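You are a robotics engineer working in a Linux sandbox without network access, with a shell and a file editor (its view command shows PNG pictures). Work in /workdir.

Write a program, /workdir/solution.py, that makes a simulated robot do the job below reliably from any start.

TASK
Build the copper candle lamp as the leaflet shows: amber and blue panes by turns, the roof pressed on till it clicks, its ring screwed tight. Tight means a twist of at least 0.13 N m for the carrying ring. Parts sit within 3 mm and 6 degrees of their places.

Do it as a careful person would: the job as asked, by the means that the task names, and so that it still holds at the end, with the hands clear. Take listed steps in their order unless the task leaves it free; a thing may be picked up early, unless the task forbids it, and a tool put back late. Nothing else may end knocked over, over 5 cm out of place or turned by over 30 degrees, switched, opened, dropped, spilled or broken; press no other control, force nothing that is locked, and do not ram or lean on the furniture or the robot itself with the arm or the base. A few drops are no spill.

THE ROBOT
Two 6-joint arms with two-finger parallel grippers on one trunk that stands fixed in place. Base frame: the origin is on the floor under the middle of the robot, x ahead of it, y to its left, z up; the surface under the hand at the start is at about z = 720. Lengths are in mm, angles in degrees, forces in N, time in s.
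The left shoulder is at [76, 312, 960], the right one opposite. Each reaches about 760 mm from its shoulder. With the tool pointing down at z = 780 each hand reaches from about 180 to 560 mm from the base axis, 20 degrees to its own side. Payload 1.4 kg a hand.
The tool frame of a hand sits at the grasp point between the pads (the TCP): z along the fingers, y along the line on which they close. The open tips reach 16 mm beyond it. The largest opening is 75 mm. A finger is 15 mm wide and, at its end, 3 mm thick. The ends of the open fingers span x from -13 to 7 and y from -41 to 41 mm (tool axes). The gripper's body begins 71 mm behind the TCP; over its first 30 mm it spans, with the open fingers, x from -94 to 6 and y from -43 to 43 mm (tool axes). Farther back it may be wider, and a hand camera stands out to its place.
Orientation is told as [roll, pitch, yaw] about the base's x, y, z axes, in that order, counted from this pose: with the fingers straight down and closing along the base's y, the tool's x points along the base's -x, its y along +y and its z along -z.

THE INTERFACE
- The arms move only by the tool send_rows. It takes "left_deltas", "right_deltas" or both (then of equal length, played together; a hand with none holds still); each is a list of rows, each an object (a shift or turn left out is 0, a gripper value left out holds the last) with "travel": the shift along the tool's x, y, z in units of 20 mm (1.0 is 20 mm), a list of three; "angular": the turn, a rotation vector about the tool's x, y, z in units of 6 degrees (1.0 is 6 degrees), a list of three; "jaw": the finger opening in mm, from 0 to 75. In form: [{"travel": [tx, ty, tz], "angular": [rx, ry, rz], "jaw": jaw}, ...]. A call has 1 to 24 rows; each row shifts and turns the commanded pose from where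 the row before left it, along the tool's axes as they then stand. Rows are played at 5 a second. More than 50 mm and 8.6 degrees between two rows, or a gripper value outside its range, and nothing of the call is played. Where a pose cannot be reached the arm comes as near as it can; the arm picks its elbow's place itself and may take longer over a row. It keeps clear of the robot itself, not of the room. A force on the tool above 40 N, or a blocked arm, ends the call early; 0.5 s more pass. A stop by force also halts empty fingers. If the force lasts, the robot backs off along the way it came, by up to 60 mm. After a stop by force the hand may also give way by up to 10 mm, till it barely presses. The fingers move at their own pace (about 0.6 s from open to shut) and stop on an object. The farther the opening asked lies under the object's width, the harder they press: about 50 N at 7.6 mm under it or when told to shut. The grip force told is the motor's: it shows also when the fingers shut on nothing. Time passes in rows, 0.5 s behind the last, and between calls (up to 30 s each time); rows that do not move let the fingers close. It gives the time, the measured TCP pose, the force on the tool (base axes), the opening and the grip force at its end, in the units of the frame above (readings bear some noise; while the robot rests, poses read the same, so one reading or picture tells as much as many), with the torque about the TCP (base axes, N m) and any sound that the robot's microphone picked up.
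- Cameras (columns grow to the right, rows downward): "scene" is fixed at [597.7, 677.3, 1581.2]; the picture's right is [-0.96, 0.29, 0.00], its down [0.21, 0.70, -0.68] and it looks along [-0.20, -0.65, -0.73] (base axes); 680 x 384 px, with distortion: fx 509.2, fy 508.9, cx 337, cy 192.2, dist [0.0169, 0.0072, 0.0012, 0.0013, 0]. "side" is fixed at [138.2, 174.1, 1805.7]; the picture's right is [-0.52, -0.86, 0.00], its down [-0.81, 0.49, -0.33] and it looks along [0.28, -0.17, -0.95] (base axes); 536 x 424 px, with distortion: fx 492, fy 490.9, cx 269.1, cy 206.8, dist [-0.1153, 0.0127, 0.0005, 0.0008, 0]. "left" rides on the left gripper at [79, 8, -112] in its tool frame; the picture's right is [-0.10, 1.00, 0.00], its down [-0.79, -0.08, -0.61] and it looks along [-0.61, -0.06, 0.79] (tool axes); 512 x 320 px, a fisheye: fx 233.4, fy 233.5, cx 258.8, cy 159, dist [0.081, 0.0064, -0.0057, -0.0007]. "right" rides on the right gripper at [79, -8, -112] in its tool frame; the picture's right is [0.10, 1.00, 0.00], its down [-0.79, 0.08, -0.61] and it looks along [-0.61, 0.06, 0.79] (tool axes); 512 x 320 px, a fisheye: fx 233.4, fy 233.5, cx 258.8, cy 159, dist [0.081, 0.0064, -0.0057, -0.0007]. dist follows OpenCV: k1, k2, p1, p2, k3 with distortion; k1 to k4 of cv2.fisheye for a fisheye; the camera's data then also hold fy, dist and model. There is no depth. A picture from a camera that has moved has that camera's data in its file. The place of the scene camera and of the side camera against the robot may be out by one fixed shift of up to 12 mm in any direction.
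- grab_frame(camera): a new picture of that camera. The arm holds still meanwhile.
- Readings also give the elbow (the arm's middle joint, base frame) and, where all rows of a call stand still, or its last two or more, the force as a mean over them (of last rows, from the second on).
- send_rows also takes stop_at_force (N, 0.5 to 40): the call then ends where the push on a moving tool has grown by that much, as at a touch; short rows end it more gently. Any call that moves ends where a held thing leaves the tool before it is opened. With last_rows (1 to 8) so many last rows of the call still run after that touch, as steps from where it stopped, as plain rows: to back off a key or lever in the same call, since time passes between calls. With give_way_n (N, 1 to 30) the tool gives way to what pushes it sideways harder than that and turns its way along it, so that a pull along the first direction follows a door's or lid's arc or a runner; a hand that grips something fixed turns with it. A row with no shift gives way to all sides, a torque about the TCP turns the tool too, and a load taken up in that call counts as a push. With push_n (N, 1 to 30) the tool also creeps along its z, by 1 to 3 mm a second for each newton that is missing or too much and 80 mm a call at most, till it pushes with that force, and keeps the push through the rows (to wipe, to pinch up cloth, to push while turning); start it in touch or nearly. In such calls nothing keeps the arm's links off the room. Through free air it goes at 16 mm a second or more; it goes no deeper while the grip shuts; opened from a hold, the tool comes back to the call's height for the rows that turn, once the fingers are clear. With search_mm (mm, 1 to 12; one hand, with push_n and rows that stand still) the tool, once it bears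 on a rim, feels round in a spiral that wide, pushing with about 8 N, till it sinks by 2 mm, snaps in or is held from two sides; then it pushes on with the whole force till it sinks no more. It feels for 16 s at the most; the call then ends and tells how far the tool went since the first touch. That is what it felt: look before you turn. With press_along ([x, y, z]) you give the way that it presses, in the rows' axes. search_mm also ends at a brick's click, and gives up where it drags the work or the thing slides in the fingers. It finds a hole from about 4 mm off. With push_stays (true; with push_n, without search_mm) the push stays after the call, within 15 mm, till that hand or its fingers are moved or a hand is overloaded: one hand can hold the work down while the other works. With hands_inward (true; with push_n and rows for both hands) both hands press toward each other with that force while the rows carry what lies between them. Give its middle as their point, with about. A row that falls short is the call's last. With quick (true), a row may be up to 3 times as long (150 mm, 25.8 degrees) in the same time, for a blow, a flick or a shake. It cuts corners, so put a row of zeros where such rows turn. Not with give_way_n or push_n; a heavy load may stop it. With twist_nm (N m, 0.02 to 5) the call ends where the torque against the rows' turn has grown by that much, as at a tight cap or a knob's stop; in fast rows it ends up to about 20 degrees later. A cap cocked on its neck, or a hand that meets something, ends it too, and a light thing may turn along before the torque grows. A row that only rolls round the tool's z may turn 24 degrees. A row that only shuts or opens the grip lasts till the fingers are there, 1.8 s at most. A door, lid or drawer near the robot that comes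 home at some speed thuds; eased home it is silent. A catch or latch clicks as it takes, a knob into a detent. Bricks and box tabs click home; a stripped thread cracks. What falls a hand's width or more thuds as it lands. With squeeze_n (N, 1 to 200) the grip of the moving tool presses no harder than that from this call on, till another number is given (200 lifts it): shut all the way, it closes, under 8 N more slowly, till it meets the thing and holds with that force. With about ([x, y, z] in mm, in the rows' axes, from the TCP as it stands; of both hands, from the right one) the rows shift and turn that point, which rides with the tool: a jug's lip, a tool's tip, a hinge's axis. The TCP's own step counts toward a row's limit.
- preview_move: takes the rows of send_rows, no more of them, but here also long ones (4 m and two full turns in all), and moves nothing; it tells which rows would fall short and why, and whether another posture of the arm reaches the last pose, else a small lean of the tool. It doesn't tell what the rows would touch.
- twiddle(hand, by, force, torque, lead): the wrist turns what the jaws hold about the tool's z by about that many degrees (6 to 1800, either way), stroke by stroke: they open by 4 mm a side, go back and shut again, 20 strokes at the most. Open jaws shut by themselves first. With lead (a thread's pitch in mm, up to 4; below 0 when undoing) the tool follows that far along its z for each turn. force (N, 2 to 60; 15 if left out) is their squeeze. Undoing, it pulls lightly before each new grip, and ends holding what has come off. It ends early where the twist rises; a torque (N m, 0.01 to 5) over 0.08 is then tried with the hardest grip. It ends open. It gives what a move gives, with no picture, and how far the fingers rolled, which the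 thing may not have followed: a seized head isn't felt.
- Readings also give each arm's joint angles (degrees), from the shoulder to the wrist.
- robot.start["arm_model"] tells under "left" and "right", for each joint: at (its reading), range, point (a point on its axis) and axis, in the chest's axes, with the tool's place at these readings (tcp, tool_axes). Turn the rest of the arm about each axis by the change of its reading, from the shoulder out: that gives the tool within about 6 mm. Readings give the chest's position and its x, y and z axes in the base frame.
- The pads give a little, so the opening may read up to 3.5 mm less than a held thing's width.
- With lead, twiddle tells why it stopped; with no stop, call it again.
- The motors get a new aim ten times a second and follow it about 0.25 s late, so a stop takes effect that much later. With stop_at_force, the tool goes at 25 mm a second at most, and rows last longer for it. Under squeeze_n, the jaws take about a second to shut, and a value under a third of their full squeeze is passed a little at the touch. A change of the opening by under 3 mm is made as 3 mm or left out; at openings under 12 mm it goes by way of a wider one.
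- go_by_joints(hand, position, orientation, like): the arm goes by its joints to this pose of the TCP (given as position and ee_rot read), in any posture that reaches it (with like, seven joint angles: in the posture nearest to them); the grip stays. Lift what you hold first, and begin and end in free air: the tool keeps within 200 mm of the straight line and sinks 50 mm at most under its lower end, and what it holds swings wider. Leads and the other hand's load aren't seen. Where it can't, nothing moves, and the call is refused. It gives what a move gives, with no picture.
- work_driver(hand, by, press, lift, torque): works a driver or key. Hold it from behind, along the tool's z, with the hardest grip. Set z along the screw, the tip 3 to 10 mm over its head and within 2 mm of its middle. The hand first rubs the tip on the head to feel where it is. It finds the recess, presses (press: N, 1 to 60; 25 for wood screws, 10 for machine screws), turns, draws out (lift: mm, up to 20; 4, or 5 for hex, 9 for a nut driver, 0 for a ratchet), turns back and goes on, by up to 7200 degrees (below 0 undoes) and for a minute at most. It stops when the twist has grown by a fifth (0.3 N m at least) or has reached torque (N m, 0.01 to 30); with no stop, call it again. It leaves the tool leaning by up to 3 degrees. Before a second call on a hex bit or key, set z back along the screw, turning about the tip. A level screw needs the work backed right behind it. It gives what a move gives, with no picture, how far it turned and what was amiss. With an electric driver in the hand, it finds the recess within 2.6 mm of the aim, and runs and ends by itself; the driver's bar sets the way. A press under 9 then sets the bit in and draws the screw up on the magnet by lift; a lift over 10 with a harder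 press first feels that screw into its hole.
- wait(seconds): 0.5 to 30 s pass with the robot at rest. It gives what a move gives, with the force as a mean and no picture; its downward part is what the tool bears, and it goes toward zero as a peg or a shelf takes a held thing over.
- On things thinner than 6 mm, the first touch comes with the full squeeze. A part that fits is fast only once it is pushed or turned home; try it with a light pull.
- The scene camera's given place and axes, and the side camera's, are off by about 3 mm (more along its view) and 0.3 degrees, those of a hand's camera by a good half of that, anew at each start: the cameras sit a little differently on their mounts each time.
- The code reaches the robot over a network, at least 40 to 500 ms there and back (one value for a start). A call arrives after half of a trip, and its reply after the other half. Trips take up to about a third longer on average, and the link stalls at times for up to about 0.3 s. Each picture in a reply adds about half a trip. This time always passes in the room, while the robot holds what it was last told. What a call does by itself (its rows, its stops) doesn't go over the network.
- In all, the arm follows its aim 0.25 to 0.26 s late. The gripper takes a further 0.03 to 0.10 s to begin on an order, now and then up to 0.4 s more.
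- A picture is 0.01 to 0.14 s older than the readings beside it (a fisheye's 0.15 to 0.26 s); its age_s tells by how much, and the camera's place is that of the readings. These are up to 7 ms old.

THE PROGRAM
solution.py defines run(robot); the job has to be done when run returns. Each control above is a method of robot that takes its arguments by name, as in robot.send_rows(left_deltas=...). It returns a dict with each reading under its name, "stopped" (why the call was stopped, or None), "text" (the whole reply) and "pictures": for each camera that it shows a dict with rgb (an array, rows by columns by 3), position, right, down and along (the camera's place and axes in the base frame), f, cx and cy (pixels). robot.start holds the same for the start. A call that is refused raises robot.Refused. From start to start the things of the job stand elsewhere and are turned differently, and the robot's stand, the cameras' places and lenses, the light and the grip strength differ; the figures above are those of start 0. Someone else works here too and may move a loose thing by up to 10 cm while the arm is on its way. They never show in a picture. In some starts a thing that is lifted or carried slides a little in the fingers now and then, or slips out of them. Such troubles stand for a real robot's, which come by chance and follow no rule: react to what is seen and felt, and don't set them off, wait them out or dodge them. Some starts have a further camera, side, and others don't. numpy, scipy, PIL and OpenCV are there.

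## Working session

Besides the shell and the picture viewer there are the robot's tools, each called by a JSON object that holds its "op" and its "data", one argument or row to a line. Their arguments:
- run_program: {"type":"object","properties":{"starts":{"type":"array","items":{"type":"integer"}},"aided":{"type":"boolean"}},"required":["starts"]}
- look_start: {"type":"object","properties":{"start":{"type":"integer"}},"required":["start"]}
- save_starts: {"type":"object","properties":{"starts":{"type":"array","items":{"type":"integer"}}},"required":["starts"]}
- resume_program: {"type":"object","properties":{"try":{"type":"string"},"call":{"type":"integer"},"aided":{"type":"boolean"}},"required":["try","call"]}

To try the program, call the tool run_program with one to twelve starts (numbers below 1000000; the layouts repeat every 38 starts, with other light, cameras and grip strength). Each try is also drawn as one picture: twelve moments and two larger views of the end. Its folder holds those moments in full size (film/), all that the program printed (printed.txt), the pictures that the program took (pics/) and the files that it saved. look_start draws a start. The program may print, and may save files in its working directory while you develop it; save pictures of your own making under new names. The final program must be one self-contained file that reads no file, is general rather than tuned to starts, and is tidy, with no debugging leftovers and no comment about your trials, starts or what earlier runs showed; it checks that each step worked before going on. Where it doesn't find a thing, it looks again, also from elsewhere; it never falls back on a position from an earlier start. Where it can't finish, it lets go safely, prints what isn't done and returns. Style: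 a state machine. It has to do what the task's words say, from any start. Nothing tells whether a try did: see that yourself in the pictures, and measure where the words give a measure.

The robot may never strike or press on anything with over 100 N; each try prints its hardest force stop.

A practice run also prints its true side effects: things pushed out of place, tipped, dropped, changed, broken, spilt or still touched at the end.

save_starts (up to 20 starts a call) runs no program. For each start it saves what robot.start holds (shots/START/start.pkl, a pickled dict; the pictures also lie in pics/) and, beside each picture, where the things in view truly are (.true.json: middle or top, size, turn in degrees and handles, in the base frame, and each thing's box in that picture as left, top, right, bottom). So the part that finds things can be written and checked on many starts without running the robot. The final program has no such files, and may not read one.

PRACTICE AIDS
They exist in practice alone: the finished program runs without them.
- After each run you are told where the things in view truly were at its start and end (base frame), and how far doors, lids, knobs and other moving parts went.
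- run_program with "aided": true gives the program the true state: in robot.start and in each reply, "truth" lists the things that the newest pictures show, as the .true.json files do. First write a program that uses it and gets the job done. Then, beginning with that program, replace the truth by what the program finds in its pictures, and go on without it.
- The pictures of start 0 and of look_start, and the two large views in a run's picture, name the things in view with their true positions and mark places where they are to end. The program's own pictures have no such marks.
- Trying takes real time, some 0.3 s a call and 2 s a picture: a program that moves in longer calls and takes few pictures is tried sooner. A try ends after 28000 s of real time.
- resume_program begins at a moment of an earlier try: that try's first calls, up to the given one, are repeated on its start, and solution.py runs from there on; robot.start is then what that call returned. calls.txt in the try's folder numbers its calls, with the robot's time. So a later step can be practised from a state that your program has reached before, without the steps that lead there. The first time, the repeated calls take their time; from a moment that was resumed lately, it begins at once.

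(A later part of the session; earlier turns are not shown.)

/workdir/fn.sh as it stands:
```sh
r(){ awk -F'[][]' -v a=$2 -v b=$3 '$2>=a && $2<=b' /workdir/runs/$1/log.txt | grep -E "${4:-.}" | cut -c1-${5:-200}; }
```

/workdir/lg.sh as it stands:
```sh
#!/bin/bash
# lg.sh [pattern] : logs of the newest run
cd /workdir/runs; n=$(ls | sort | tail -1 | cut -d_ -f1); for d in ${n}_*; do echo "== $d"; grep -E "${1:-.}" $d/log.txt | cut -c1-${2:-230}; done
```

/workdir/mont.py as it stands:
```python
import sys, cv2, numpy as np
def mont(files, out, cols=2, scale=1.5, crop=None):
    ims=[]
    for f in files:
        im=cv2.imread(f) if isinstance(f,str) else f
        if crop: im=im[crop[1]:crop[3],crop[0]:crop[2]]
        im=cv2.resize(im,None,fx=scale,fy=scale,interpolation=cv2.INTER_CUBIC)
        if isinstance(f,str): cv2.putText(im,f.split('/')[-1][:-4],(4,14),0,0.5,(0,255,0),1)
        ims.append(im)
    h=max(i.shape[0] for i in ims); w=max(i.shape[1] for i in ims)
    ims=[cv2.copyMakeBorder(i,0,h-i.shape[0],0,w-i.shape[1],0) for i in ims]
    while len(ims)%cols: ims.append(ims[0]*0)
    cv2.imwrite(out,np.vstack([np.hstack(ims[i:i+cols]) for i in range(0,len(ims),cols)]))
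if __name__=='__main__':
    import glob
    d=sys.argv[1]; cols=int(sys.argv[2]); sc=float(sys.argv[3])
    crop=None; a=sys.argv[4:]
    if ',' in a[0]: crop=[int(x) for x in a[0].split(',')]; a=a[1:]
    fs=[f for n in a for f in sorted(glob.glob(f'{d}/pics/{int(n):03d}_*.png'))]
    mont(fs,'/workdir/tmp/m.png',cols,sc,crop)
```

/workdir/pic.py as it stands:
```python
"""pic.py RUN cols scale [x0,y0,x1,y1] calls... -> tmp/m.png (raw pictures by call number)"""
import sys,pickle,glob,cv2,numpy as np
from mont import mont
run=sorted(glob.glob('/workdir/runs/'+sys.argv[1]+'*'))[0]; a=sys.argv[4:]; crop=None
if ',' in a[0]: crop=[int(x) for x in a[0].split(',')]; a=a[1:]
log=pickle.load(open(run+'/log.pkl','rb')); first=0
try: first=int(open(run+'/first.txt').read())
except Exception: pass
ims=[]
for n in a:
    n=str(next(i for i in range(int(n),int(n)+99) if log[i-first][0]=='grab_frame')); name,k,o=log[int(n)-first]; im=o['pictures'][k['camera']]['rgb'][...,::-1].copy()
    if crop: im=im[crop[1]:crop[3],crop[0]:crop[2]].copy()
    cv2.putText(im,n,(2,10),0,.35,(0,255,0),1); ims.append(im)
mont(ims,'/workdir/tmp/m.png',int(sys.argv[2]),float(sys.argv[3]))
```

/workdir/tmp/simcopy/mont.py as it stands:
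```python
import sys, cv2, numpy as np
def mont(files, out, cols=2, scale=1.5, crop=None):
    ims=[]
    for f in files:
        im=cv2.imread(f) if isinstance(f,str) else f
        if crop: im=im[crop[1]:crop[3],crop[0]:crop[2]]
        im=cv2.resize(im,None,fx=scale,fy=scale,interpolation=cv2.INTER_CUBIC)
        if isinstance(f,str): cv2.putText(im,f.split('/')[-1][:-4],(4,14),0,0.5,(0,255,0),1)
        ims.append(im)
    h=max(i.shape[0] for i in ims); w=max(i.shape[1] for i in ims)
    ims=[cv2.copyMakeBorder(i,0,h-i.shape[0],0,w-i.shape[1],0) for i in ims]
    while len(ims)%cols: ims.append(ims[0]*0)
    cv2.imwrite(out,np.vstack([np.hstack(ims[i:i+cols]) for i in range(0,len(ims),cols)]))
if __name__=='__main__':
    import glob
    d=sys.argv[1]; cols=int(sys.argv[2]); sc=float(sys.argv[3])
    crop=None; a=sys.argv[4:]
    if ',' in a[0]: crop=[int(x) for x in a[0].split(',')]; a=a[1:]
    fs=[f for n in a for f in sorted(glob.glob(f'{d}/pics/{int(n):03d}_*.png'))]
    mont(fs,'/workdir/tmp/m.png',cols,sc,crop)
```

{"op": "run_program", "data": {
  "starts": [66,67,68,69,70,71,72,73,74,75,91,93]
}}

```text
start 66: the program ran to its end; ended at 994 s after 575 calls; force stops 0; side effects: none; picture: runs/040_start66/film.png
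truly, at the start (base frame, mm): copper frame middle [431.0, -26.0, 780.0], turned -134.0 degrees; candle holder middle [359.0, -195.0, 743.0], turned -33.0 degrees; short candle middle [505.0, 132.0, 750.0], turned 18.0 degrees; amber pane middle [412.0, 357.0, 777.0], turned -118.0 degrees; blue pane middle [371.0, 282.0, 777.0], turned -118.0 degrees; amber pane middle [415.0, 258.0, 777.0], turned -118.0 degrees; blue pane middle [456.0, 334.0, 777.0], turned -118.0 degrees; amber pane middle [500.0, 310.0, 777.0], turned -118.0 degrees; blue pane middle [459.0, 234.0, 777.0], turned -118.0 degrees; copper roof middle [668.0, -203.0, 765.0], turned 97.0 degrees; carrying ring middle [444.0, -214.0, 728.0], turned 43.0 degrees; pane rack middle [436.0, 296.0, 732.0], turned -118.0 degrees; candle lamp leaflet middle [662.0, 154.0, 853.0], turned -93.0 degrees; button peg middle [440.0, 540.0, 748.0], turned 180.0 degrees; cedar rail middle [545.0, 540.0, 801.0], turned -90.0 degrees; button peg middle [490.0, 540.0, 748.0], turned 180.0 degrees
truly, at the end (base frame, mm): copper frame middle [434.0, -29.0, 780.0], turned -154.0 degrees; candle holder middle [434.0, -29.0, 756.0], turned -21.0 degrees; short candle middle [434.0, -29.0, 791.0], turned -25.0 degrees; amber pane middle [458.0, -77.0, 789.0], turned -154.0 degrees; blue pane middle [487.0, -32.0, 789.0], turned -94.0 degrees; amber pane middle [463.0, 16.0, 789.0], turned 146.0 degrees; blue pane middle [410.0, 20.0, 789.0], turned -154.0 degrees; amber pane middle [380.0, -25.0, 789.0], turned -94.0 degrees; blue pane middle [404.0, -73.0, 789.0], turned 146.0 degrees; copper roof middle [434.0, -29.0, 877.0], turned 146.0 degrees; carrying ring middle [434.0, -29.0, 940.0], turned 157.0 degrees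; pane rack middle [436.0, 296.0, 732.0], turned -118.0 degrees; button peg middle [440.0, 540.0, 748.0], turned 180.0 degrees; button peg middle [490.0, 540.0, 748.0], turned 180.0 degrees; cedar rail middle [545.0, 540.0, 801.0], turned -90.0 degrees; rail rack middle [525.0, 540.0, 733.0], turned -90.0 degrees

start 67: the program ran to its end; ended at 962 s after 578 calls; force stops 0; side effects: none; picture: runs/040_start67/film.png
truly, at the start (base frame, mm): copper frame middle [449.0, -63.0, 780.0], turned -179.0 degrees; candle holder middle [387.0, 59.0, 743.0], turned -130.0 degrees; short candle middle [417.0, 206.0, 750.0], turned 125.0 degrees; amber pane middle [482.0, 222.0, 777.0], turned -97.0 degrees; blue pane middle [473.0, 137.0, 777.0], turned -97.0 degrees; amber pane middle [522.0, 131.0, 777.0], turned -97.0 degrees; blue pane middle [532.0, 217.0, 777.0], turned -97.0 degrees; amber pane middle [582.0, 211.0, 777.0], turned -97.0 degrees; blue pane middle [572.0, 125.0, 777.0], turned -97.0 degrees; copper roof middle [571.0, -239.0, 765.0], turned -85.0 degrees; carrying ring middle [413.0, -191.0, 728.0], turned -169.0 degrees; button peg middle [440.0, 490.0, 748.0], turned 180.0 degrees; button peg middle [490.0, 490.0, 748.0], turned 180.0 degrees; cedar rail middle [545.0, 490.0, 801.0], turned -90.0 degrees; pane rack middle [527.0, 174.0, 732.0], turned -97.0 degrees; rail rack middle [525.0, 490.0, 733.0], turned -90.0 degrees
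truly, at the end (base frame, mm): copper frame middle [386.0, 28.0, 780.0], turned 152.0 degrees; candle holder middle [386.0, 29.0, 756.0], turned -160.0 degrees; short candle middle [386.0, 28.0, 791.0], turned 76.0 degrees; amber pane middle [411.0, 76.0, 789.0], turned 152.0 degrees; blue pane middle [440.0, 31.0, 789.0], turned -88.0 degrees; amber pane middle [416.0, -17.0, 789.0], turned -148.0 degrees; blue pane middle [361.0, -20.0, 789.0], turned 152.0 degrees; amber pane middle [332.0, 26.0, 789.0], turned -87.0 degrees; blue pane middle [357.0, 74.0, 789.0], turned -147.0 degrees; copper roof middle [386.0, 28.0, 877.0], turned -88.0 degrees; carrying ring middle [386.0, 28.0, 940.0], turned 133.0 degrees; button peg middle [440.0, 490.0, 748.0], turned 180.0 degrees; button peg middle [490.0, 490.0, 748.0], turned 180.0 degrees; cedar rail middle [545.0, 490.0, 801.0], turned -90.0 degrees; rail rack middle [525.0, 490.0, 733.0], turned -90.0 degrees; cedar rail middle [605.0, 490.0, 801.0], turned -90.0 degrees

start 68: the program ran to its end; ended at 804 s after 518 calls; force stops 0; side effects: none; picture: runs/040_start68/film.png
truly, at the start (base frame, mm): copper frame middle [548.0, 29.0, 780.0], turned -113.0 degrees; candle holder middle [389.0, -70.0, 743.0], turned 152.0 degrees; short candle middle [353.0, 48.0, 750.0], turned -158.0 degrees; amber pane middle [415.0, 278.0, 777.0], turned -85.0 degrees; blue pane middle [423.0, 192.0, 777.0], turned -85.0 degrees; amber pane middle [472.0, 197.0, 777.0], turned -85.0 degrees; blue pane middle [465.0, 282.0, 777.0], turned -85.0 degrees; amber pane middle [514.0, 287.0, 777.0], turned -85.0 degrees; blue pane middle [522.0, 201.0, 777.0], turned -85.0 degrees; copper roof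 middle [544.0, -182.0, 765.0], turned -91.0 degrees; carrying ring middle [422.0, -157.0, 728.0], turned 113.0 degrees; pane rack middle [468.0, 240.0, 732.0], turned -85.0 degrees; button peg middle [440.0, 540.0, 748.0], turned 180.0 degrees; button peg middle [490.0, 540.0, 748.0], turned 180.0 degrees; cedar rail middle [545.0, 540.0, 801.0], turned -90.0 degrees; rail rack middle [525.0, 540.0, 733.0], turned -90.0 degrees
truly, at the end (base frame, mm): copper frame middle [390.0, 45.0, 780.0], turned -141.0 degrees; candle holder middle [390.0, 45.0, 756.0], turned 128.0 degrees; short candle middle [390.0, 45.0, 791.0], turned 125.0 degrees; amber pane middle [410.0, 96.0, 789.0], turned 159.0 degrees; blue pane middle [356.0, 87.0, 789.0], turned -141.0 degrees; amber pane middle [425.0, 3.0, 789.0], turned -141.0 degrees; amber pane middle [337.0, 37.0, 789.0], turned -81.0 degrees; blue pane middle [371.0, -5.0, 789.0], turned 159.0 degrees; copper roof middle [390.0, 45.0, 877.0], turned -21.0 degrees; carrying ring middle [390.0, 45.0, 940.0], turned 158.0 degrees; button peg middle [440.0, 540.0, 748.0], turned 180.0 degrees; pane rack middle [468.0, 240.0, 732.0], turned -85.0 degrees; button peg middle [490.0, 540.0, 748.0], turned 180.0 degrees; cedar rail middle [545.0, 540.0, 801.0], turned -90.0 degrees; rail rack middle [525.0, 540.0, 733.0], turned -90.0 degrees; cedar rail middle [605.0, 540.0, 801.0], turned -90.0 degrees

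start 69: the program ran to its end; ended at 1267 s after 737 calls; force stops 0; side effects: none; picture: runs/040_start69/film.png
truly, at the start (base frame, mm): copper frame middle [525.0, -90.0, 780.0], turned 173.0 degrees; candle holder middle [448.0, -383.0, 743.0], turned -115.0 degrees; short candle middle [555.0, 18.0, 750.0], turned -96.0 degrees; amber pane middle [438.0, 227.0, 777.0], turned -88.0 degrees; blue pane middle [440.0, 141.0, 777.0], turned -88.0 degrees; amber pane middle [490.0, 143.0, 777.0], turned -88.0 degrees; blue pane middle [488.0, 228.0, 777.0], turned -88.0 degrees; amber pane middle [538.0, 230.0, 777.0], turned -88.0 degrees; blue pane middle [540.0, 144.0, 777.0], turned -88.0 degrees; copper roof middle [613.0, -290.0, 765.0], turned -84.0 degrees; carrying ring middle [452.0, -288.0, 745.0], turned -80.0 degrees; button peg middle [490.0, 440.0, 748.0], turned 180.0 degrees; button peg middle [540.0, 440.0, 748.0], turned 180.0 degrees; drilled stile middle [440.0, 700.0, 738.0], turned -90.0 degrees; cedar rail middle [595.0, 440.0, 801.0], turned -90.0 degrees; rail rack middle [575.0, 440.0, 733.0], turned -90.0 degrees
truly, at the end (base frame, mm): copper frame middle [439.0, 4.0, 780.0], turned 149.0 degrees; candle holder middle [439.0, 5.0, 756.0], turned -110.0 degrees; short candle middle [440.0, 5.0, 791.0], turned -113.0 degrees; amber pane middle [466.0, 51.0, 789.0], turned 149.0 degrees; blue pane middle [412.0, 52.0, 789.0], turned -151.0 degrees; amber pane middle [466.0, -43.0, 789.0], turned -151.0 degrees; blue pane middle [493.0, 4.0, 789.0], turned -91.0 degrees; amber pane middle [385.0, 5.0, 789.0], turned -91.0 degrees; blue pane middle [412.0, -42.0, 789.0], turned 149.0 degrees; copper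 roof middle [439.0, 4.0, 877.0], turned -91.0 degrees; carrying ring middle [439.0, 4.0, 940.0], turned 49.0 degrees; button peg middle [490.0, 440.0, 748.0], turned 180.0 degrees; button peg middle [540.0, 440.0, 748.0], turned 180.0 degrees; cedar rail middle [595.0, 440.0, 801.0], turned -90.0 degrees; pane rack middle [489.0, 185.0, 732.0], turned -88.0 degrees; rail rack middle [575.0, 440.0, 733.0], turned -90.0 degrees

start 70: the program ran to its end; ended at 1047 s after 641 calls; force stops 0; side effects: none; picture: runs/040_start70/film.png
truly, at the start (base frame, mm): copper frame middle [452.0, -39.0, 780.0], turned -89.0 degrees; candle holder middle [349.0, -200.0, 743.0], turned -2.0 degrees; short candle middle [385.0, 88.0, 750.0], turned -62.0 degrees; amber pane middle [433.0, 265.0, 777.0], turned -95.0 degrees; blue pane middle [424.0, 179.0, 777.0], turned -95.0 degrees; amber pane middle [474.0, 174.0, 777.0], turned -95.0 degrees; blue pane middle [482.0, 260.0, 777.0], turned -95.0 degrees; amber pane middle [532.0, 255.0, 777.0], turned -95.0 degrees; blue pane middle [524.0, 169.0, 777.0], turned -95.0 degrees; copper roof middle [504.0, -226.0, 765.0], turned -82.0 degrees; carrying ring middle [309.0, -23.0, 728.0], turned 87.0 degrees; button peg middle [390.0, 490.0, 748.0], turned 180.0 degrees; button peg middle [440.0, 490.0, 748.0], turned 180.0 degrees; cedar rail middle [495.0, 490.0, 801.0], turned -90.0 degrees; rail rack middle [475.0, 490.0, 733.0], turned -90.0 degrees; cedar rail middle [555.0, 490.0, 801.0], turned -90.0 degrees
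truly, at the end (base frame, mm): copper frame middle [469.0, 7.0, 780.0], turned -80.0 degrees; candle holder middle [469.0, 6.0, 756.0], turned 95.0 degrees; short candle middle [469.0, 6.0, 791.0], turned -74.0 degrees; amber pane middle [451.0, -44.0, 789.0], turned 160.0 degrees; blue pane middle [504.0, -35.0, 789.0], turned -140.0 degrees; amber pane middle [434.0, 48.0, 789.0], turned -140.0 degrees; blue pane middle [416.0, -3.0, 789.0], turned -80.0 degrees; amber pane middle [522.0, 16.0, 789.0], turned -80.0 degrees; blue pane middle [487.0, 58.0, 789.0], turned 160.0 degrees; copper roof middle [469.0, 7.0, 877.0], turned -20.0 degrees; carrying ring middle [469.0, 7.0, 940.0], turned 160.0 degrees; button peg middle [390.0, 490.0, 748.0], turned 180.0 degrees; cedar rail middle [495.0, 490.0, 801.0], turned -90.0 degrees; button peg middle [440.0, 490.0, 748.0], turned 180.0 degrees; cedar rail middle [555.0, 490.0, 801.0], turned -90.0 degrees; rail rack middle [475.0, 490.0, 733.0], turned -90.0 degrees

start 71: the program ran to its end; ended at 785 s after 524 calls; force stops 0; side effects: none; picture: runs/040_start71/film.png
truly, at the start (base frame, mm): copper frame middle [484.0, 4.0, 780.0], turned -62.0 degrees; candle holder middle [529.0, -132.0, 743.0], turned 179.0 degrees; short candle middle [365.0, 178.0, 750.0], turned -2.0 degrees; amber pane middle [474.0, 274.0, 777.0], turned -98.0 degrees; blue pane middle [462.0, 189.0, 777.0], turned -98.0 degrees; amber pane middle [512.0, 181.0, 777.0], turned -98.0 degrees; blue pane middle [524.0, 267.0, 777.0], turned -98.0 degrees; amber pane middle [573.0, 259.0, 777.0], turned -98.0 degrees; blue pane middle [561.0, 174.0, 777.0], turned -98.0 degrees; copper roof middle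 [579.0, -260.0, 765.0], turned -88.0 degrees; carrying ring middle [382.0, -177.0, 728.0], turned -153.0 degrees; pane rack middle [518.0, 224.0, 732.0], turned -98.0 degrees; button peg middle [440.0, 490.0, 748.0], turned 180.0 degrees; button peg middle [490.0, 490.0, 748.0], turned 180.0 degrees; cedar rail middle [545.0, 490.0, 801.0], turned -90.0 degrees; rail rack middle [525.0, 490.0, 733.0], turned -90.0 degrees
truly, at the end (base frame, mm): copper frame middle [393.0, 60.0, 780.0], turned -88.0 degrees; candle holder middle [393.0, 60.0, 756.0], turned 154.0 degrees; short candle middle [393.0, 60.0, 791.0], turned -42.0 degrees; amber pane middle [339.0, 58.0, 789.0], turned -88.0 degrees; blue pane middle [364.0, 106.0, 789.0], turned -148.0 degrees; amber pane middle [422.0, 15.0, 789.0], turned -148.0 degrees; blue pane middle [447.0, 62.0, 789.0], turned -88.0 degrees; amber pane middle [418.0, 108.0, 789.0], turned 152.0 degrees; blue pane middle [368.0, 12.0, 789.0], turned 152.0 degrees; copper roof middle [393.0, 60.0, 877.0], turned -88.0 degrees; carrying ring middle [393.0, 60.0, 940.0], turned -28.0 degrees; button peg middle [440.0, 490.0, 748.0], turned 180.0 degrees; button peg middle [490.0, 490.0, 748.0], turned 180.0 degrees; cedar rail middle [545.0, 490.0, 801.0], turned -90.0 degrees; rail rack middle [525.0, 490.0, 733.0], turned -90.0 degrees; pane rack middle [518.0, 224.0, 732.0], turned -98.0 degrees

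start 72: the program ran to its end; ended at 952 s after 601 calls; force stops 0; side effects: none; picture: runs/040_start72/film.png
truly, at the start (base frame, mm): copper frame middle [543.0, 5.0, 780.0], turned -110.0 degrees; candle holder middle [380.0, -190.0, 743.0], turned -86.0 degrees; short candle middle [355.0, 107.0, 750.0], turned 141.0 degrees; amber pane middle [497.0, 296.0, 777.0], turned -108.0 degrees; blue pane middle [470.0, 214.0, 777.0], turned -108.0 degrees; amber pane middle [518.0, 199.0, 777.0], turned -108.0 degrees; blue pane middle [545.0, 281.0, 777.0], turned -108.0 degrees; amber pane middle [592.0, 265.0, 777.0], turned -108.0 degrees; blue pane middle [565.0, 183.0, 777.0], turned -108.0 degrees; copper roof middle [557.0, -216.0, 765.0], turned -103.0 degrees; carrying ring middle [381.0, -24.0, 728.0], turned 106.0 degrees; button peg middle [440.0, 490.0, 748.0], turned 180.0 degrees; button peg middle [490.0, 490.0, 748.0], turned 180.0 degrees; cedar rail middle [545.0, 490.0, 801.0], turned -90.0 degrees; drilled stile middle [390.0, 750.0, 738.0], turned -90.0 degrees; rail rack middle [525.0, 490.0, 733.0], turned -90.0 degrees
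truly, at the end (base frame, mm): copper frame middle [493.0, 47.0, 780.0], turned -141.0 degrees; candle holder middle [492.0, 48.0, 756.0], turned -63.0 degrees; short candle middle [492.0, 48.0, 791.0], turned 120.0 degrees; amber pane middle [527.0, 5.0, 789.0], turned -141.0 degrees; blue pane middle [473.0, -3.0, 789.0], turned 159.0 degrees; amber pane middle [439.0, 39.0, 789.0], turned -81.0 degrees; blue pane middle [458.0, 89.0, 789.0], turned -141.0 degrees; amber pane middle [512.0, 98.0, 789.0], turned 159.0 degrees; blue pane middle [546.0, 55.0, 789.0], turned -81.0 degrees; copper roof middle [493.0, 47.0, 877.0], turned -22.0 degrees; carrying ring middle [493.0, 47.0, 940.0], turned 158.0 degrees; button peg middle [440.0, 490.0, 748.0], turned 180.0 degrees; button peg middle [490.0, 490.0, 748.0], turned 180.0 degrees; cedar rail middle [545.0, 490.0, 801.0], turned -90.0 degrees; rail rack middle [525.0, 490.0, 733.0], turned -90.0 degrees; pane rack middle [531.0, 240.0, 732.0], turned -108.0 degrees

start 73: the program ran to its end; ended at 857 s after 580 calls; force stops 0; side effects: none; picture: runs/040_start73/film.png
truly, at the start (base frame, mm): copper frame middle [457.0, -40.0, 780.0], turned -164.0 degrees; candle holder middle [302.0, -92.0, 743.0], turned -65.0 degrees; short candle middle [323.0, 156.0, 750.0], turned -102.0 degrees; amber pane middle [416.0, 198.0, 777.0], turned -79.0 degrees; blue pane middle [432.0, 114.0, 777.0], turned -79.0 degrees; amber pane middle [481.0, 123.0, 777.0], turned -79.0 degrees; blue pane middle [465.0, 208.0, 777.0], turned -79.0 degrees; amber pane middle [514.0, 217.0, 777.0], turned -79.0 degrees; blue pane middle [530.0, 132.0, 777.0], turned -79.0 degrees; copper roof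 middle [491.0, -369.0, 765.0], turned -80.0 degrees; carrying ring middle [353.0, -282.0, 728.0], turned 166.0 degrees; button peg middle [390.0, 440.0, 748.0], turned 180.0 degrees; button peg middle [440.0, 440.0, 748.0], turned 180.0 degrees; cedar rail middle [495.0, 440.0, 801.0], turned -90.0 degrees; drilled stile middle [340.0, 700.0, 738.0], turned -90.0 degrees; rail rack middle [475.0, 440.0, 733.0], turned -90.0 degrees
truly, at the end (base frame, mm): copper frame middle [336.0, 1.0, 780.0], turned -160.0 degrees; candle holder middle [336.0, 1.0, 756.0], turned -14.0 degrees; short candle middle [337.0, 0.0, 791.0], turned -123.0 degrees; amber pane middle [389.0, -8.0, 789.0], turned -100.0 degrees; blue pane middle [282.0, 10.0, 789.0], turned -100.0 degrees; amber pane middle [317.0, 52.0, 789.0], turned -160.0 degrees; blue pane middle [370.0, 43.0, 789.0], turned 140.0 degrees; amber pane middle [301.0, -41.0, 789.0], turned 140.0 degrees; blue pane middle [355.0, -49.0, 789.0], turned -160.0 degrees; copper roof middle [336.0, 1.0, 877.0], turned -40.0 degrees; carrying ring middle [336.0, 1.0, 940.0], turned -41.0 degrees; button peg middle [390.0, 440.0, 748.0], turned 180.0 degrees; cedar rail middle [495.0, 440.0, 801.0], turned -90.0 degrees; button peg middle [440.0, 440.0, 748.0], turned 180.0 degrees; rail rack middle [475.0, 440.0, 733.0], turned -90.0 degrees; cedar rail middle [555.0, 440.0, 801.0], turned -90.0 degrees

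start 74: the program ran to its end; ended at 785 s after 548 calls; force stops 0; side effects: none; picture: runs/040_start74/film.png
truly, at the start (base frame, mm): copper frame middle [425.0, -55.0, 780.0], turned -175.0 degrees; candle holder middle [294.0, -74.0, 743.0], turned 28.0 degrees; short candle middle [248.0, 130.0, 750.0], turned -101.0 degrees; amber pane middle [318.0, 228.0, 777.0], turned -90.0 degrees; blue pane middle [318.0, 142.0, 777.0], turned -90.0 degrees; amber pane middle [368.0, 142.0, 777.0], turned -90.0 degrees; blue pane middle [368.0, 228.0, 777.0], turned -90.0 degrees; amber pane middle [418.0, 229.0, 777.0], turned -90.0 degrees; blue pane middle [418.0, 143.0, 777.0], turned -90.0 degrees; copper roof middle [545.0, -287.0, 765.0], turned -117.0 degrees; carrying ring middle [362.0, -227.0, 728.0], turned 83.0 degrees; pane rack middle [368.0, 185.0, 732.0], turned -90.0 degrees; cedar rail middle [445.0, 490.0, 801.0], turned -90.0 degrees; button peg middle [340.0, 490.0, 748.0], turned 180.0 degrees; button peg middle [390.0, 490.0, 748.0], turned 180.0 degrees; cedar rail middle [505.0, 490.0, 801.0], turned -90.0 degrees
truly, at the end (base frame, mm): copper frame middle [323.0, 3.0, 780.0], turned 141.0 degrees; candle holder middle [323.0, 4.0, 756.0], turned 31.0 degrees; short candle middle [322.0, 4.0, 791.0], turned 171.0 degrees; amber pane middle [357.0, 45.0, 789.0], turned 141.0 degrees; blue pane middle [303.0, 54.0, 789.0], turned -159.0 degrees; amber pane middle [343.0, -47.0, 789.0], turned -159.0 degrees; blue pane middle [289.0, -39.0, 789.0], turned 141.0 degrees; amber pane middle [270.0, 12.0, 789.0], turned -99.0 degrees; blue pane middle [376.0, -5.0, 789.0], turned -99.0 degrees; copper roof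 middle [323.0, 3.0, 877.0], turned -99.0 degrees; carrying ring middle [323.0, 3.0, 940.0], turned 141.0 degrees; button peg middle [340.0, 490.0, 748.0], turned 180.0 degrees; cedar rail middle [445.0, 490.0, 801.0], turned -90.0 degrees; button peg middle [390.0, 490.0, 748.0], turned 180.0 degrees; cedar rail middle [505.0, 490.0, 801.0], turned -90.0 degrees; rail rack middle [425.0, 490.0, 733.0], turned -90.0 degrees

start 75: the program ran to its end; ended at 1143 s after 685 calls; force stops 0; side effects: none; picture: runs/040_start75/film.png
truly, at the start (base frame, mm): copper frame middle [475.0, 71.0, 780.0], turned -94.0 degrees; candle holder middle [334.0, 5.0, 743.0], turned 165.0 degrees; short candle middle [365.0, 120.0, 750.0], turned 128.0 degrees; amber pane middle [430.0, 346.0, 777.0], turned -84.0 degrees; blue pane middle [440.0, 260.0, 777.0], turned -84.0 degrees; amber pane middle [490.0, 266.0, 777.0], turned -84.0 degrees; blue pane middle [480.0, 352.0, 777.0], turned -84.0 degrees; amber pane middle [530.0, 357.0, 777.0], turned -84.0 degrees; blue pane middle [539.0, 272.0, 777.0], turned -84.0 degrees; copper roof middle [479.0, -129.0, 765.0], turned -107.0 degrees; carrying ring middle [335.0, -107.0, 728.0], turned -151.0 degrees; pane rack middle [485.0, 309.0, 732.0], turned -84.0 degrees; button peg middle [390.0, 540.0, 748.0], turned 180.0 degrees; cedar rail middle [495.0, 540.0, 801.0], turned -90.0 degrees; button peg middle [440.0, 540.0, 748.0], turned 180.0 degrees; rail rack middle [475.0, 540.0, 733.0], turned -90.0 degrees
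truly, at the end (base frame, mm): copper frame middle [397.0, 87.0, 780.0], turned -141.0 degrees; candle holder middle [397.0, 88.0, 756.0], turned 164.0 degrees; short candle middle [397.0, 88.0, 791.0], turned 107.0 degrees; amber pane middle [450.0, 96.0, 789.0], turned -81.0 degrees; blue pane middle [344.0, 79.0, 789.0], turned -81.0 degrees; amber pane middle [363.0, 129.0, 789.0], turned -141.0 degrees; blue pane middle [417.0, 138.0, 789.0], turned 159.0 degrees; amber pane middle [378.0, 37.0, 789.0], turned 159.0 degrees; blue pane middle [431.0, 46.0, 789.0], turned -141.0 degrees; copper roof middle [397.0, 87.0, 877.0], turned -141.0 degrees; carrying ring middle [397.0, 87.0, 940.0], turned 160.0 degrees; button peg middle [390.0, 540.0, 748.0], turned 180.0 degrees; cedar rail middle [495.0, 540.0, 801.0], turned -90.0 degrees; button peg middle [440.0, 540.0, 748.0], turned 180.0 degrees; pane rack middle [485.0, 309.0, 732.0], turned -84.0 degrees; rail rack middle [475.0, 540.0, 733.0], turned -90.0 degrees

start 91: the program ran to its end; ended at 1056 s after 654 calls; force stops 0; side effects: none; picture: runs/040_start91/film.png
truly, at the start (base frame, mm): copper frame middle [505.0, 19.0, 780.0], turned 94.0 degrees; candle holder middle [386.0, -43.0, 743.0], turned -11.0 degrees; short candle middle [398.0, 111.0, 750.0], turned 97.0 degrees; amber pane middle [434.0, 282.0, 777.0], turned -91.0 degrees; blue pane middle [432.0, 196.0, 777.0], turned -91.0 degrees; amber pane middle [482.0, 195.0, 777.0], turned -91.0 degrees; blue pane middle [484.0, 281.0, 777.0], turned -91.0 degrees; amber pane middle [534.0, 280.0, 777.0], turned -91.0 degrees; blue pane middle [532.0, 194.0, 777.0], turned -91.0 degrees; copper roof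 middle [510.0, -282.0, 765.0], turned -72.0 degrees; carrying ring middle [506.0, -136.0, 728.0], turned -27.0 degrees; pane rack middle [483.0, 238.0, 732.0], turned -91.0 degrees; button peg middle [490.0, 490.0, 748.0], turned 180.0 degrees; button peg middle [540.0, 490.0, 748.0], turned 180.0 degrees; cedar rail middle [595.0, 490.0, 801.0], turned -90.0 degrees; rail rack middle [575.0, 490.0, 733.0], turned -90.0 degrees
truly, at the end (base frame, mm): copper frame middle [491.0, 32.0, 780.0], turned 90.0 degrees; candle holder middle [491.0, 32.0, 756.0], turned -6.0 degrees; short candle middle [399.0, -131.0, 731.0], turned 58.0 degrees; amber pane middle [434.0, 282.0, 777.0], turned -91.0 degrees; blue pane middle [432.0, 196.0, 777.0], turned -91.0 degrees; amber pane middle [482.0, 195.0, 777.0], turned -91.0 degrees; blue pane middle [484.0, 281.0, 777.0], turned -91.0 degrees; amber pane middle [534.0, 280.0, 777.0], turned -91.0 degrees; blue pane middle [532.0, 194.0, 777.0], turned -91.0 degrees; copper roof middle [510.0, -282.0, 765.0], turned -72.0 degrees; carrying ring middle [506.0, -136.0, 728.0], turned -27.0 degrees; button peg middle [490.0, 490.0, 748.0], turned 180.0 degrees; pane rack middle [483.0, 238.0, 732.0], turned -91.0 degrees; button peg middle [540.0, 490.0, 748.0], turned 180.0 degrees; cedar rail middle [595.0, 490.0, 801.0], turned -90.0 degrees; rail rack middle [575.0, 490.0, 733.0], turned -90.0 degrees

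start 93: the program ran to its end; ended at 702 s after 471 calls; force stops 0; side effects: none; picture: runs/040_start93/film.png
truly, at the start (base frame, mm): copper frame middle [500.0, -23.0, 780.0], turned 113.0 degrees; candle holder middle [641.0, -59.0, 743.0], turned -74.0 degrees; short candle middle [473.0, 148.0, 750.0], turned 14.0 degrees; amber pane middle [463.0, 320.0, 777.0], turned -76.0 degrees; blue pane middle [484.0, 237.0, 777.0], turned -76.0 degrees; amber pane middle [532.0, 249.0, 777.0], turned -76.0 degrees; blue pane middle [511.0, 332.0, 777.0], turned -76.0 degrees; amber pane middle [560.0, 345.0, 777.0], turned -76.0 degrees; blue pane middle [581.0, 261.0, 777.0], turned -76.0 degrees; copper roof middle [527.0, -311.0, 765.0], turned 86.0 degrees; carrying ring middle [432.0, -184.0, 728.0], turned 82.0 degrees; button peg middle [490.0, 540.0, 748.0], turned 180.0 degrees; button peg middle [540.0, 540.0, 748.0], turned 180.0 degrees; drilled stile middle [440.0, 800.0, 738.0], turned -90.0 degrees; cedar rail middle [595.0, 540.0, 801.0], turned -90.0 degrees; rail rack middle [575.0, 540.0, 733.0], turned -90.0 degrees
truly, at the end (base frame, mm): copper frame middle [431.0, 53.0, 780.0], turned 118.0 degrees; candle holder middle [432.0, 53.0, 756.0], turned -137.0 degrees; short candle middle [432.0, 52.0, 791.0], turned -3.0 degrees; amber pane middle [570.0, 334.0, 745.0], turned -82.0 degrees; blue pane middle [484.0, 237.0, 777.0], turned -76.0 degrees; amber pane middle [477.0, 24.0, 789.0], turned -122.0 degrees; blue pane middle [509.0, 332.0, 777.0], turned -76.0 degrees; amber pane middle [384.0, 27.0, 789.0], turned -62.0 degrees; blue pane middle [581.0, 261.0, 777.0], turned -76.0 degrees; copper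 roof middle [527.0, -311.0, 765.0], turned 86.0 degrees; carrying ring middle [432.0, -184.0, 728.0], turned 82.0 degrees; button peg middle [490.0, 540.0, 748.0], turned 180.0 degrees; pane rack middle [522.0, 291.0, 732.0], turned -76.0 degrees; button peg middle [540.0, 540.0, 748.0], turned 180.0 degrees; cedar rail middle [595.0, 540.0, 801.0], turned -90.0 degrees; rail rack middle [575.0, 540.0, 733.0], turned -90.0 degrees
```

```bash
cd /workdir && ./lg.sh "Setback|built|Not done|Traceback|STATE move" 150 | grep -v "^\[.*The lamp is built"
```

```text
== 040_start66
[218] Setback: the amber pane 2 does not show as it was held
== 040_start67
[373] Setback: the ring does not show as it was held
[415] Setback: the left arm was stopped
== 040_start68
== 040_start69
[52] Setback: the candle is nowhere to be seen
[143] Setback: the candle is not where it was
[244] Setback: the amber pane 2 has slipped out of the fingers
== 040_start70
[420] Setback: the ring has slipped out of the fingers
[439] Setback: the ring has slipped out of the fingers
== 040_start71
== 040_start72
== 040_start73
[290] Setback: the blue pane 2 has slipped out of the fingers
[383] Setback: the ring has slipped out of the fingers
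== 040_start74
== 040_start75
[324] Setback: the roof has slipped out of the fingers
[392] Setback: the frame is not where it was
[457] Setback: the roof does not click
== 040_start91
[174] Setback: the candle does not go into its seat
[211] Setback: the candle does not go into its seat
[296] Setback: the candle does not go into its seat
[385] Setback: the candle does not go into its seat
[466] Setback: the candle does not go into its seat
[559] Setback: the candle does not go into its seat
[646] Setback: the candle does not go into its seat
[654] Not done: the candle is not put in; the amber pane 1 is not put in; the amber pane 2 is not put in; the amber pane 3 is not put in; the blue pan
== 040_start93
[43] STATE move_part ['holder'] holder right 0.49 meet=False spot=[391.0 67.2 719.8 yaw 1.2 tilt 0.0] t=63
[57] Setback: the holder has slipped out of the fingers
[67] STATE move_part ['holder'] holder right 0.18 meet=False spot=[531.0 -152.7 718.7 yaw -38.3 tilt 0.1] t=102
[92] Setback: the holder has slipped out of the fingers
[203] Setback: the holder does not go into its seat
[322] Setback: the amber pane 3 has slipped out of the fingers
[412] Setback: the amber pane 3 does not show as it was held
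[428] Setback: the amber pane 3 does not run down its grooves
[435] Setback: the amber pane 3 does not show as it was held
[442] Setback: the amber pane 3 does not show as it was held
[449] Setback: the amber pane 3 does not show as it was held
[456] Setback: the amber pane 3 does not show as it was held
[463] Setback: the amber pane 3 does not show as it was held
[471] Not done: the amber pane 3 is not put in; the blue pane 1 is not put in; the blue pane 2 is not put in; the blue pane 3 is not put in; the roof 
```

```bash
cd /workdir && . ./fn.sh && r 040_start91 68 215 "held|Setback|STATE|press|see candle" 150; r 040_start91 84 125 " rel " 120
```

```text
[71]   press (5,) {'search_mm': 3} [-5.0, 1.1, 7.6] None ['the left tool went since the first touch: [0.3, 0.3, 0.0]']
[74] STATE choose ['candle'] holder left 0.49 meet=False spot=None t=118
[74] STATE pick ['candle'] candle left 0.99 meet=False spot=None t=118
[77]   see candle 0.64/1.00 [392.6 106.0 722.4 yaw -7.3 tilt 0.1] 
[79]   see candle 0.68/1.00 [391.5 106.6 722.2 yaw 2.5 tilt 0.1] 
[81]   see candle 0.67/1.00 [391.5 106.0 721.7 yaw 3.3 tilt 0.1] 
[83]   see candle 0.67/0.99 [391.1 106.5 721.6 yaw -3.3 tilt 0.1] 
[86]   see held candle 0.66/0.57 ('grip', array([ 4.6, -1.6, 19.6]), 'tilt 0.1') 
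[86] STATE put_in ['candle'] candle left 0.99 meet=False spot=None t=131
[103]   press (5,) {'search_mm': 3} [1.7, -0.9, 6.4] None ['the left tool went since the first touch: [-0.2, 0.2, -0.5]']
[121]   press (5,) {'search_mm': 3} [-2.0, 0.2, 5.8] None ['the left tool went since the first touch: [-0.4, 1.2, -0.8]']
[147]   press (5,) {'search_mm': 3} [2.1, -0.7, 4.1] None ['the left tool went since the first touch: [-6.3, 4.6, -2.8]']
[173]   STOP stopped in row 2 (left hand): it sank and bears again, or is held from two sides; the commanded pose is now the measured one
[173]   press (5,) {'search_mm': 3} [-0.8, 0.8, 0.6] None ['the left tool went since the first touch: [4.1, -3.5, -13.4]']
[174] Setback: the candle does not go into its seat
[174] STATE recover ['candle'] candle left 0.99 meet=False spot=None t=249
[179]   see held candle 0.35/0.64 ('grip', array([ 4.7, -2.8, 18.8]), 'tilt 2.5') 
[179] STATE put_in ['candle'] candle left 0.99 meet=False spot=None t=258
[190]   STOP stopped in row 2 (left hand): it sank and bears again, or is held from two sides; the commanded pose is now the measured one
[190]   press (5,) {'search_mm': 3} [2.5, -2.5, 0.9] None ['the left tool went since the first touch: [-15.1, -0.8, -30.1]']
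[196]   STOP stopped in row 2 (left hand): it sank and bears again, or is held from two sides; the commanded pose is now the measured one
[196]   press (5,) {'search_mm': 3} [-1.0, 0.6, 0.3] None ['the left tool went since the first touch: [-4.1, -0.4, -6.2]']
[202]   STOP stopped in row 2 (left hand): it sank and bears again, or is held from two sides; the commanded pose is now the measured one
[202]   press (5,) {'search_mm': 3} [-1.9, -0.5, 0.2] None ['the left tool went since the first touch: [-1.1, -0.7, -7.2]']
[210]   press (5,) {'search_mm': 3} [2.6, -2.1, 5.1] None ['the left tool went since the first touch: [-0.2, -0.2, -5.9]']
[211] Setback: the candle does not go into its seat
[211] STATE recover ['candle'] candle left 0.99 meet=False spot=None t=320
[88]   rel [1.0 -3.1 135.5 yaw -55.0 tilt 0.7] F [-4.3, 2.8, -0.7] lag [ 1.4 -2.1  3. ] true 
[90]   rel [-1.8 1.6 129.9 yaw -55.4 tilt 1.2] F [2.4, -1.8, 0.4] lag [ 0.1 -0.4 -1.2] true 
[92]   rel [1.2 -0.7 84.9 yaw -54.3 tilt 0.3] F [1.0, -0.7, 0.8] lag [ 1.3 -0.   4.1] true 
[94]   rel [1.4 0.4 65.8 yaw -55.2 tilt 0.3] F [-1.0, 1.3, 0.3] lag [0.8 0.2 3.2] true 
[96]   rel [1.7 0.3 65.9 yaw -55.2 tilt 0.2] F [-1.3, 0.2, 1.3] lag [1.7 0.8 3.1] true 
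[98]   rel [-1.1 0.9 64.0 yaw -55.1 tilt 0.6] F [2.7, -1.7, -0.7] lag [0.8 0.5 2. ] true 
[100]   rel [-1.3 1.3 63.2 yaw -54.8 tilt 0.1] F [3.0, -2.1, 0.3] lag [-0.5  1.   0.4] true 
[102]   rel [-0.4 -0.6 64.7 yaw -54.9 tilt 0.3] F [-0.9, 0.7, -0.1] lag [-0.1  0.5  0.6] true 
[104]   rel [0.6 -4.2 62.0 yaw -54.7 tilt 2.3] F [1.7, -0.9, 6.4] lag [0. 0. 0.] true 
[106]   rel [-5.1 9.6 72.9 yaw -54.1 tilt 1.4] F [0.3, 0.3, -1.4] lag [-6.   2.8 -5.7] true 
[108]   rel [-3.8 7.4 75.4 yaw -54.1 tilt 1.1] F [-3.7, 1.5, -0.2] lag [-5.3  2.4 -4. ] true 
[110]   rel [-1.3 5.1 76.9 yaw -54.0 tilt 1.0] F [-1.7, 1.7, -0.9] lag [-5.8  3.1 -5.6] true 
[112]   rel [-0.1 2.4 80.4 yaw -53.9 tilt 0.3] F [-1.5, -0.2, 0.1] lag [-4.9  2.7 -5.4] true 
[114]   rel [-2.4 7.7 62.1 yaw -53.9 tilt 1.0] F [1.7, -1.4, 6.7] lag [-4.2  2.8 -1.2] true 
[116]   rel [-0.8 4.7 62.4 yaw -53.9 tilt 0.8] F [0.5, 0.3, 4.1] lag [-4.7  2.8 -2.9] true 
[118]   rel [-1.1 4.1 62.1 yaw -54.1 tilt 0.5] F [2.3, -1.6, 2.6] lag [-5.8  3.  -4.8] true 
[120]   rel [-0.0 2.7 62.6 yaw -54.1 tilt 0.2] F [1.3, -0.7, -0.3] lag [-5.6  2.8 -5.6] true 
[122]   rel [1.0 -0.8 61.5 yaw -55.1 tilt 4.8] F [-2.0, 0.2, 5.8] lag [0. 0. 0.] true 
[124]   rel [-4.6 16.8 66.7 yaw -53.5 tilt 4.3] F [-3.9, 2.5, -0.2] lag [-10.7   9.3 -10.5] true 
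```

```bash
cd /workdir && python3 pic.py 040_start91 5 2 190,60,320,250 81 84 88 94 98 100 110 120 176 180
```

```text
(no output)
```

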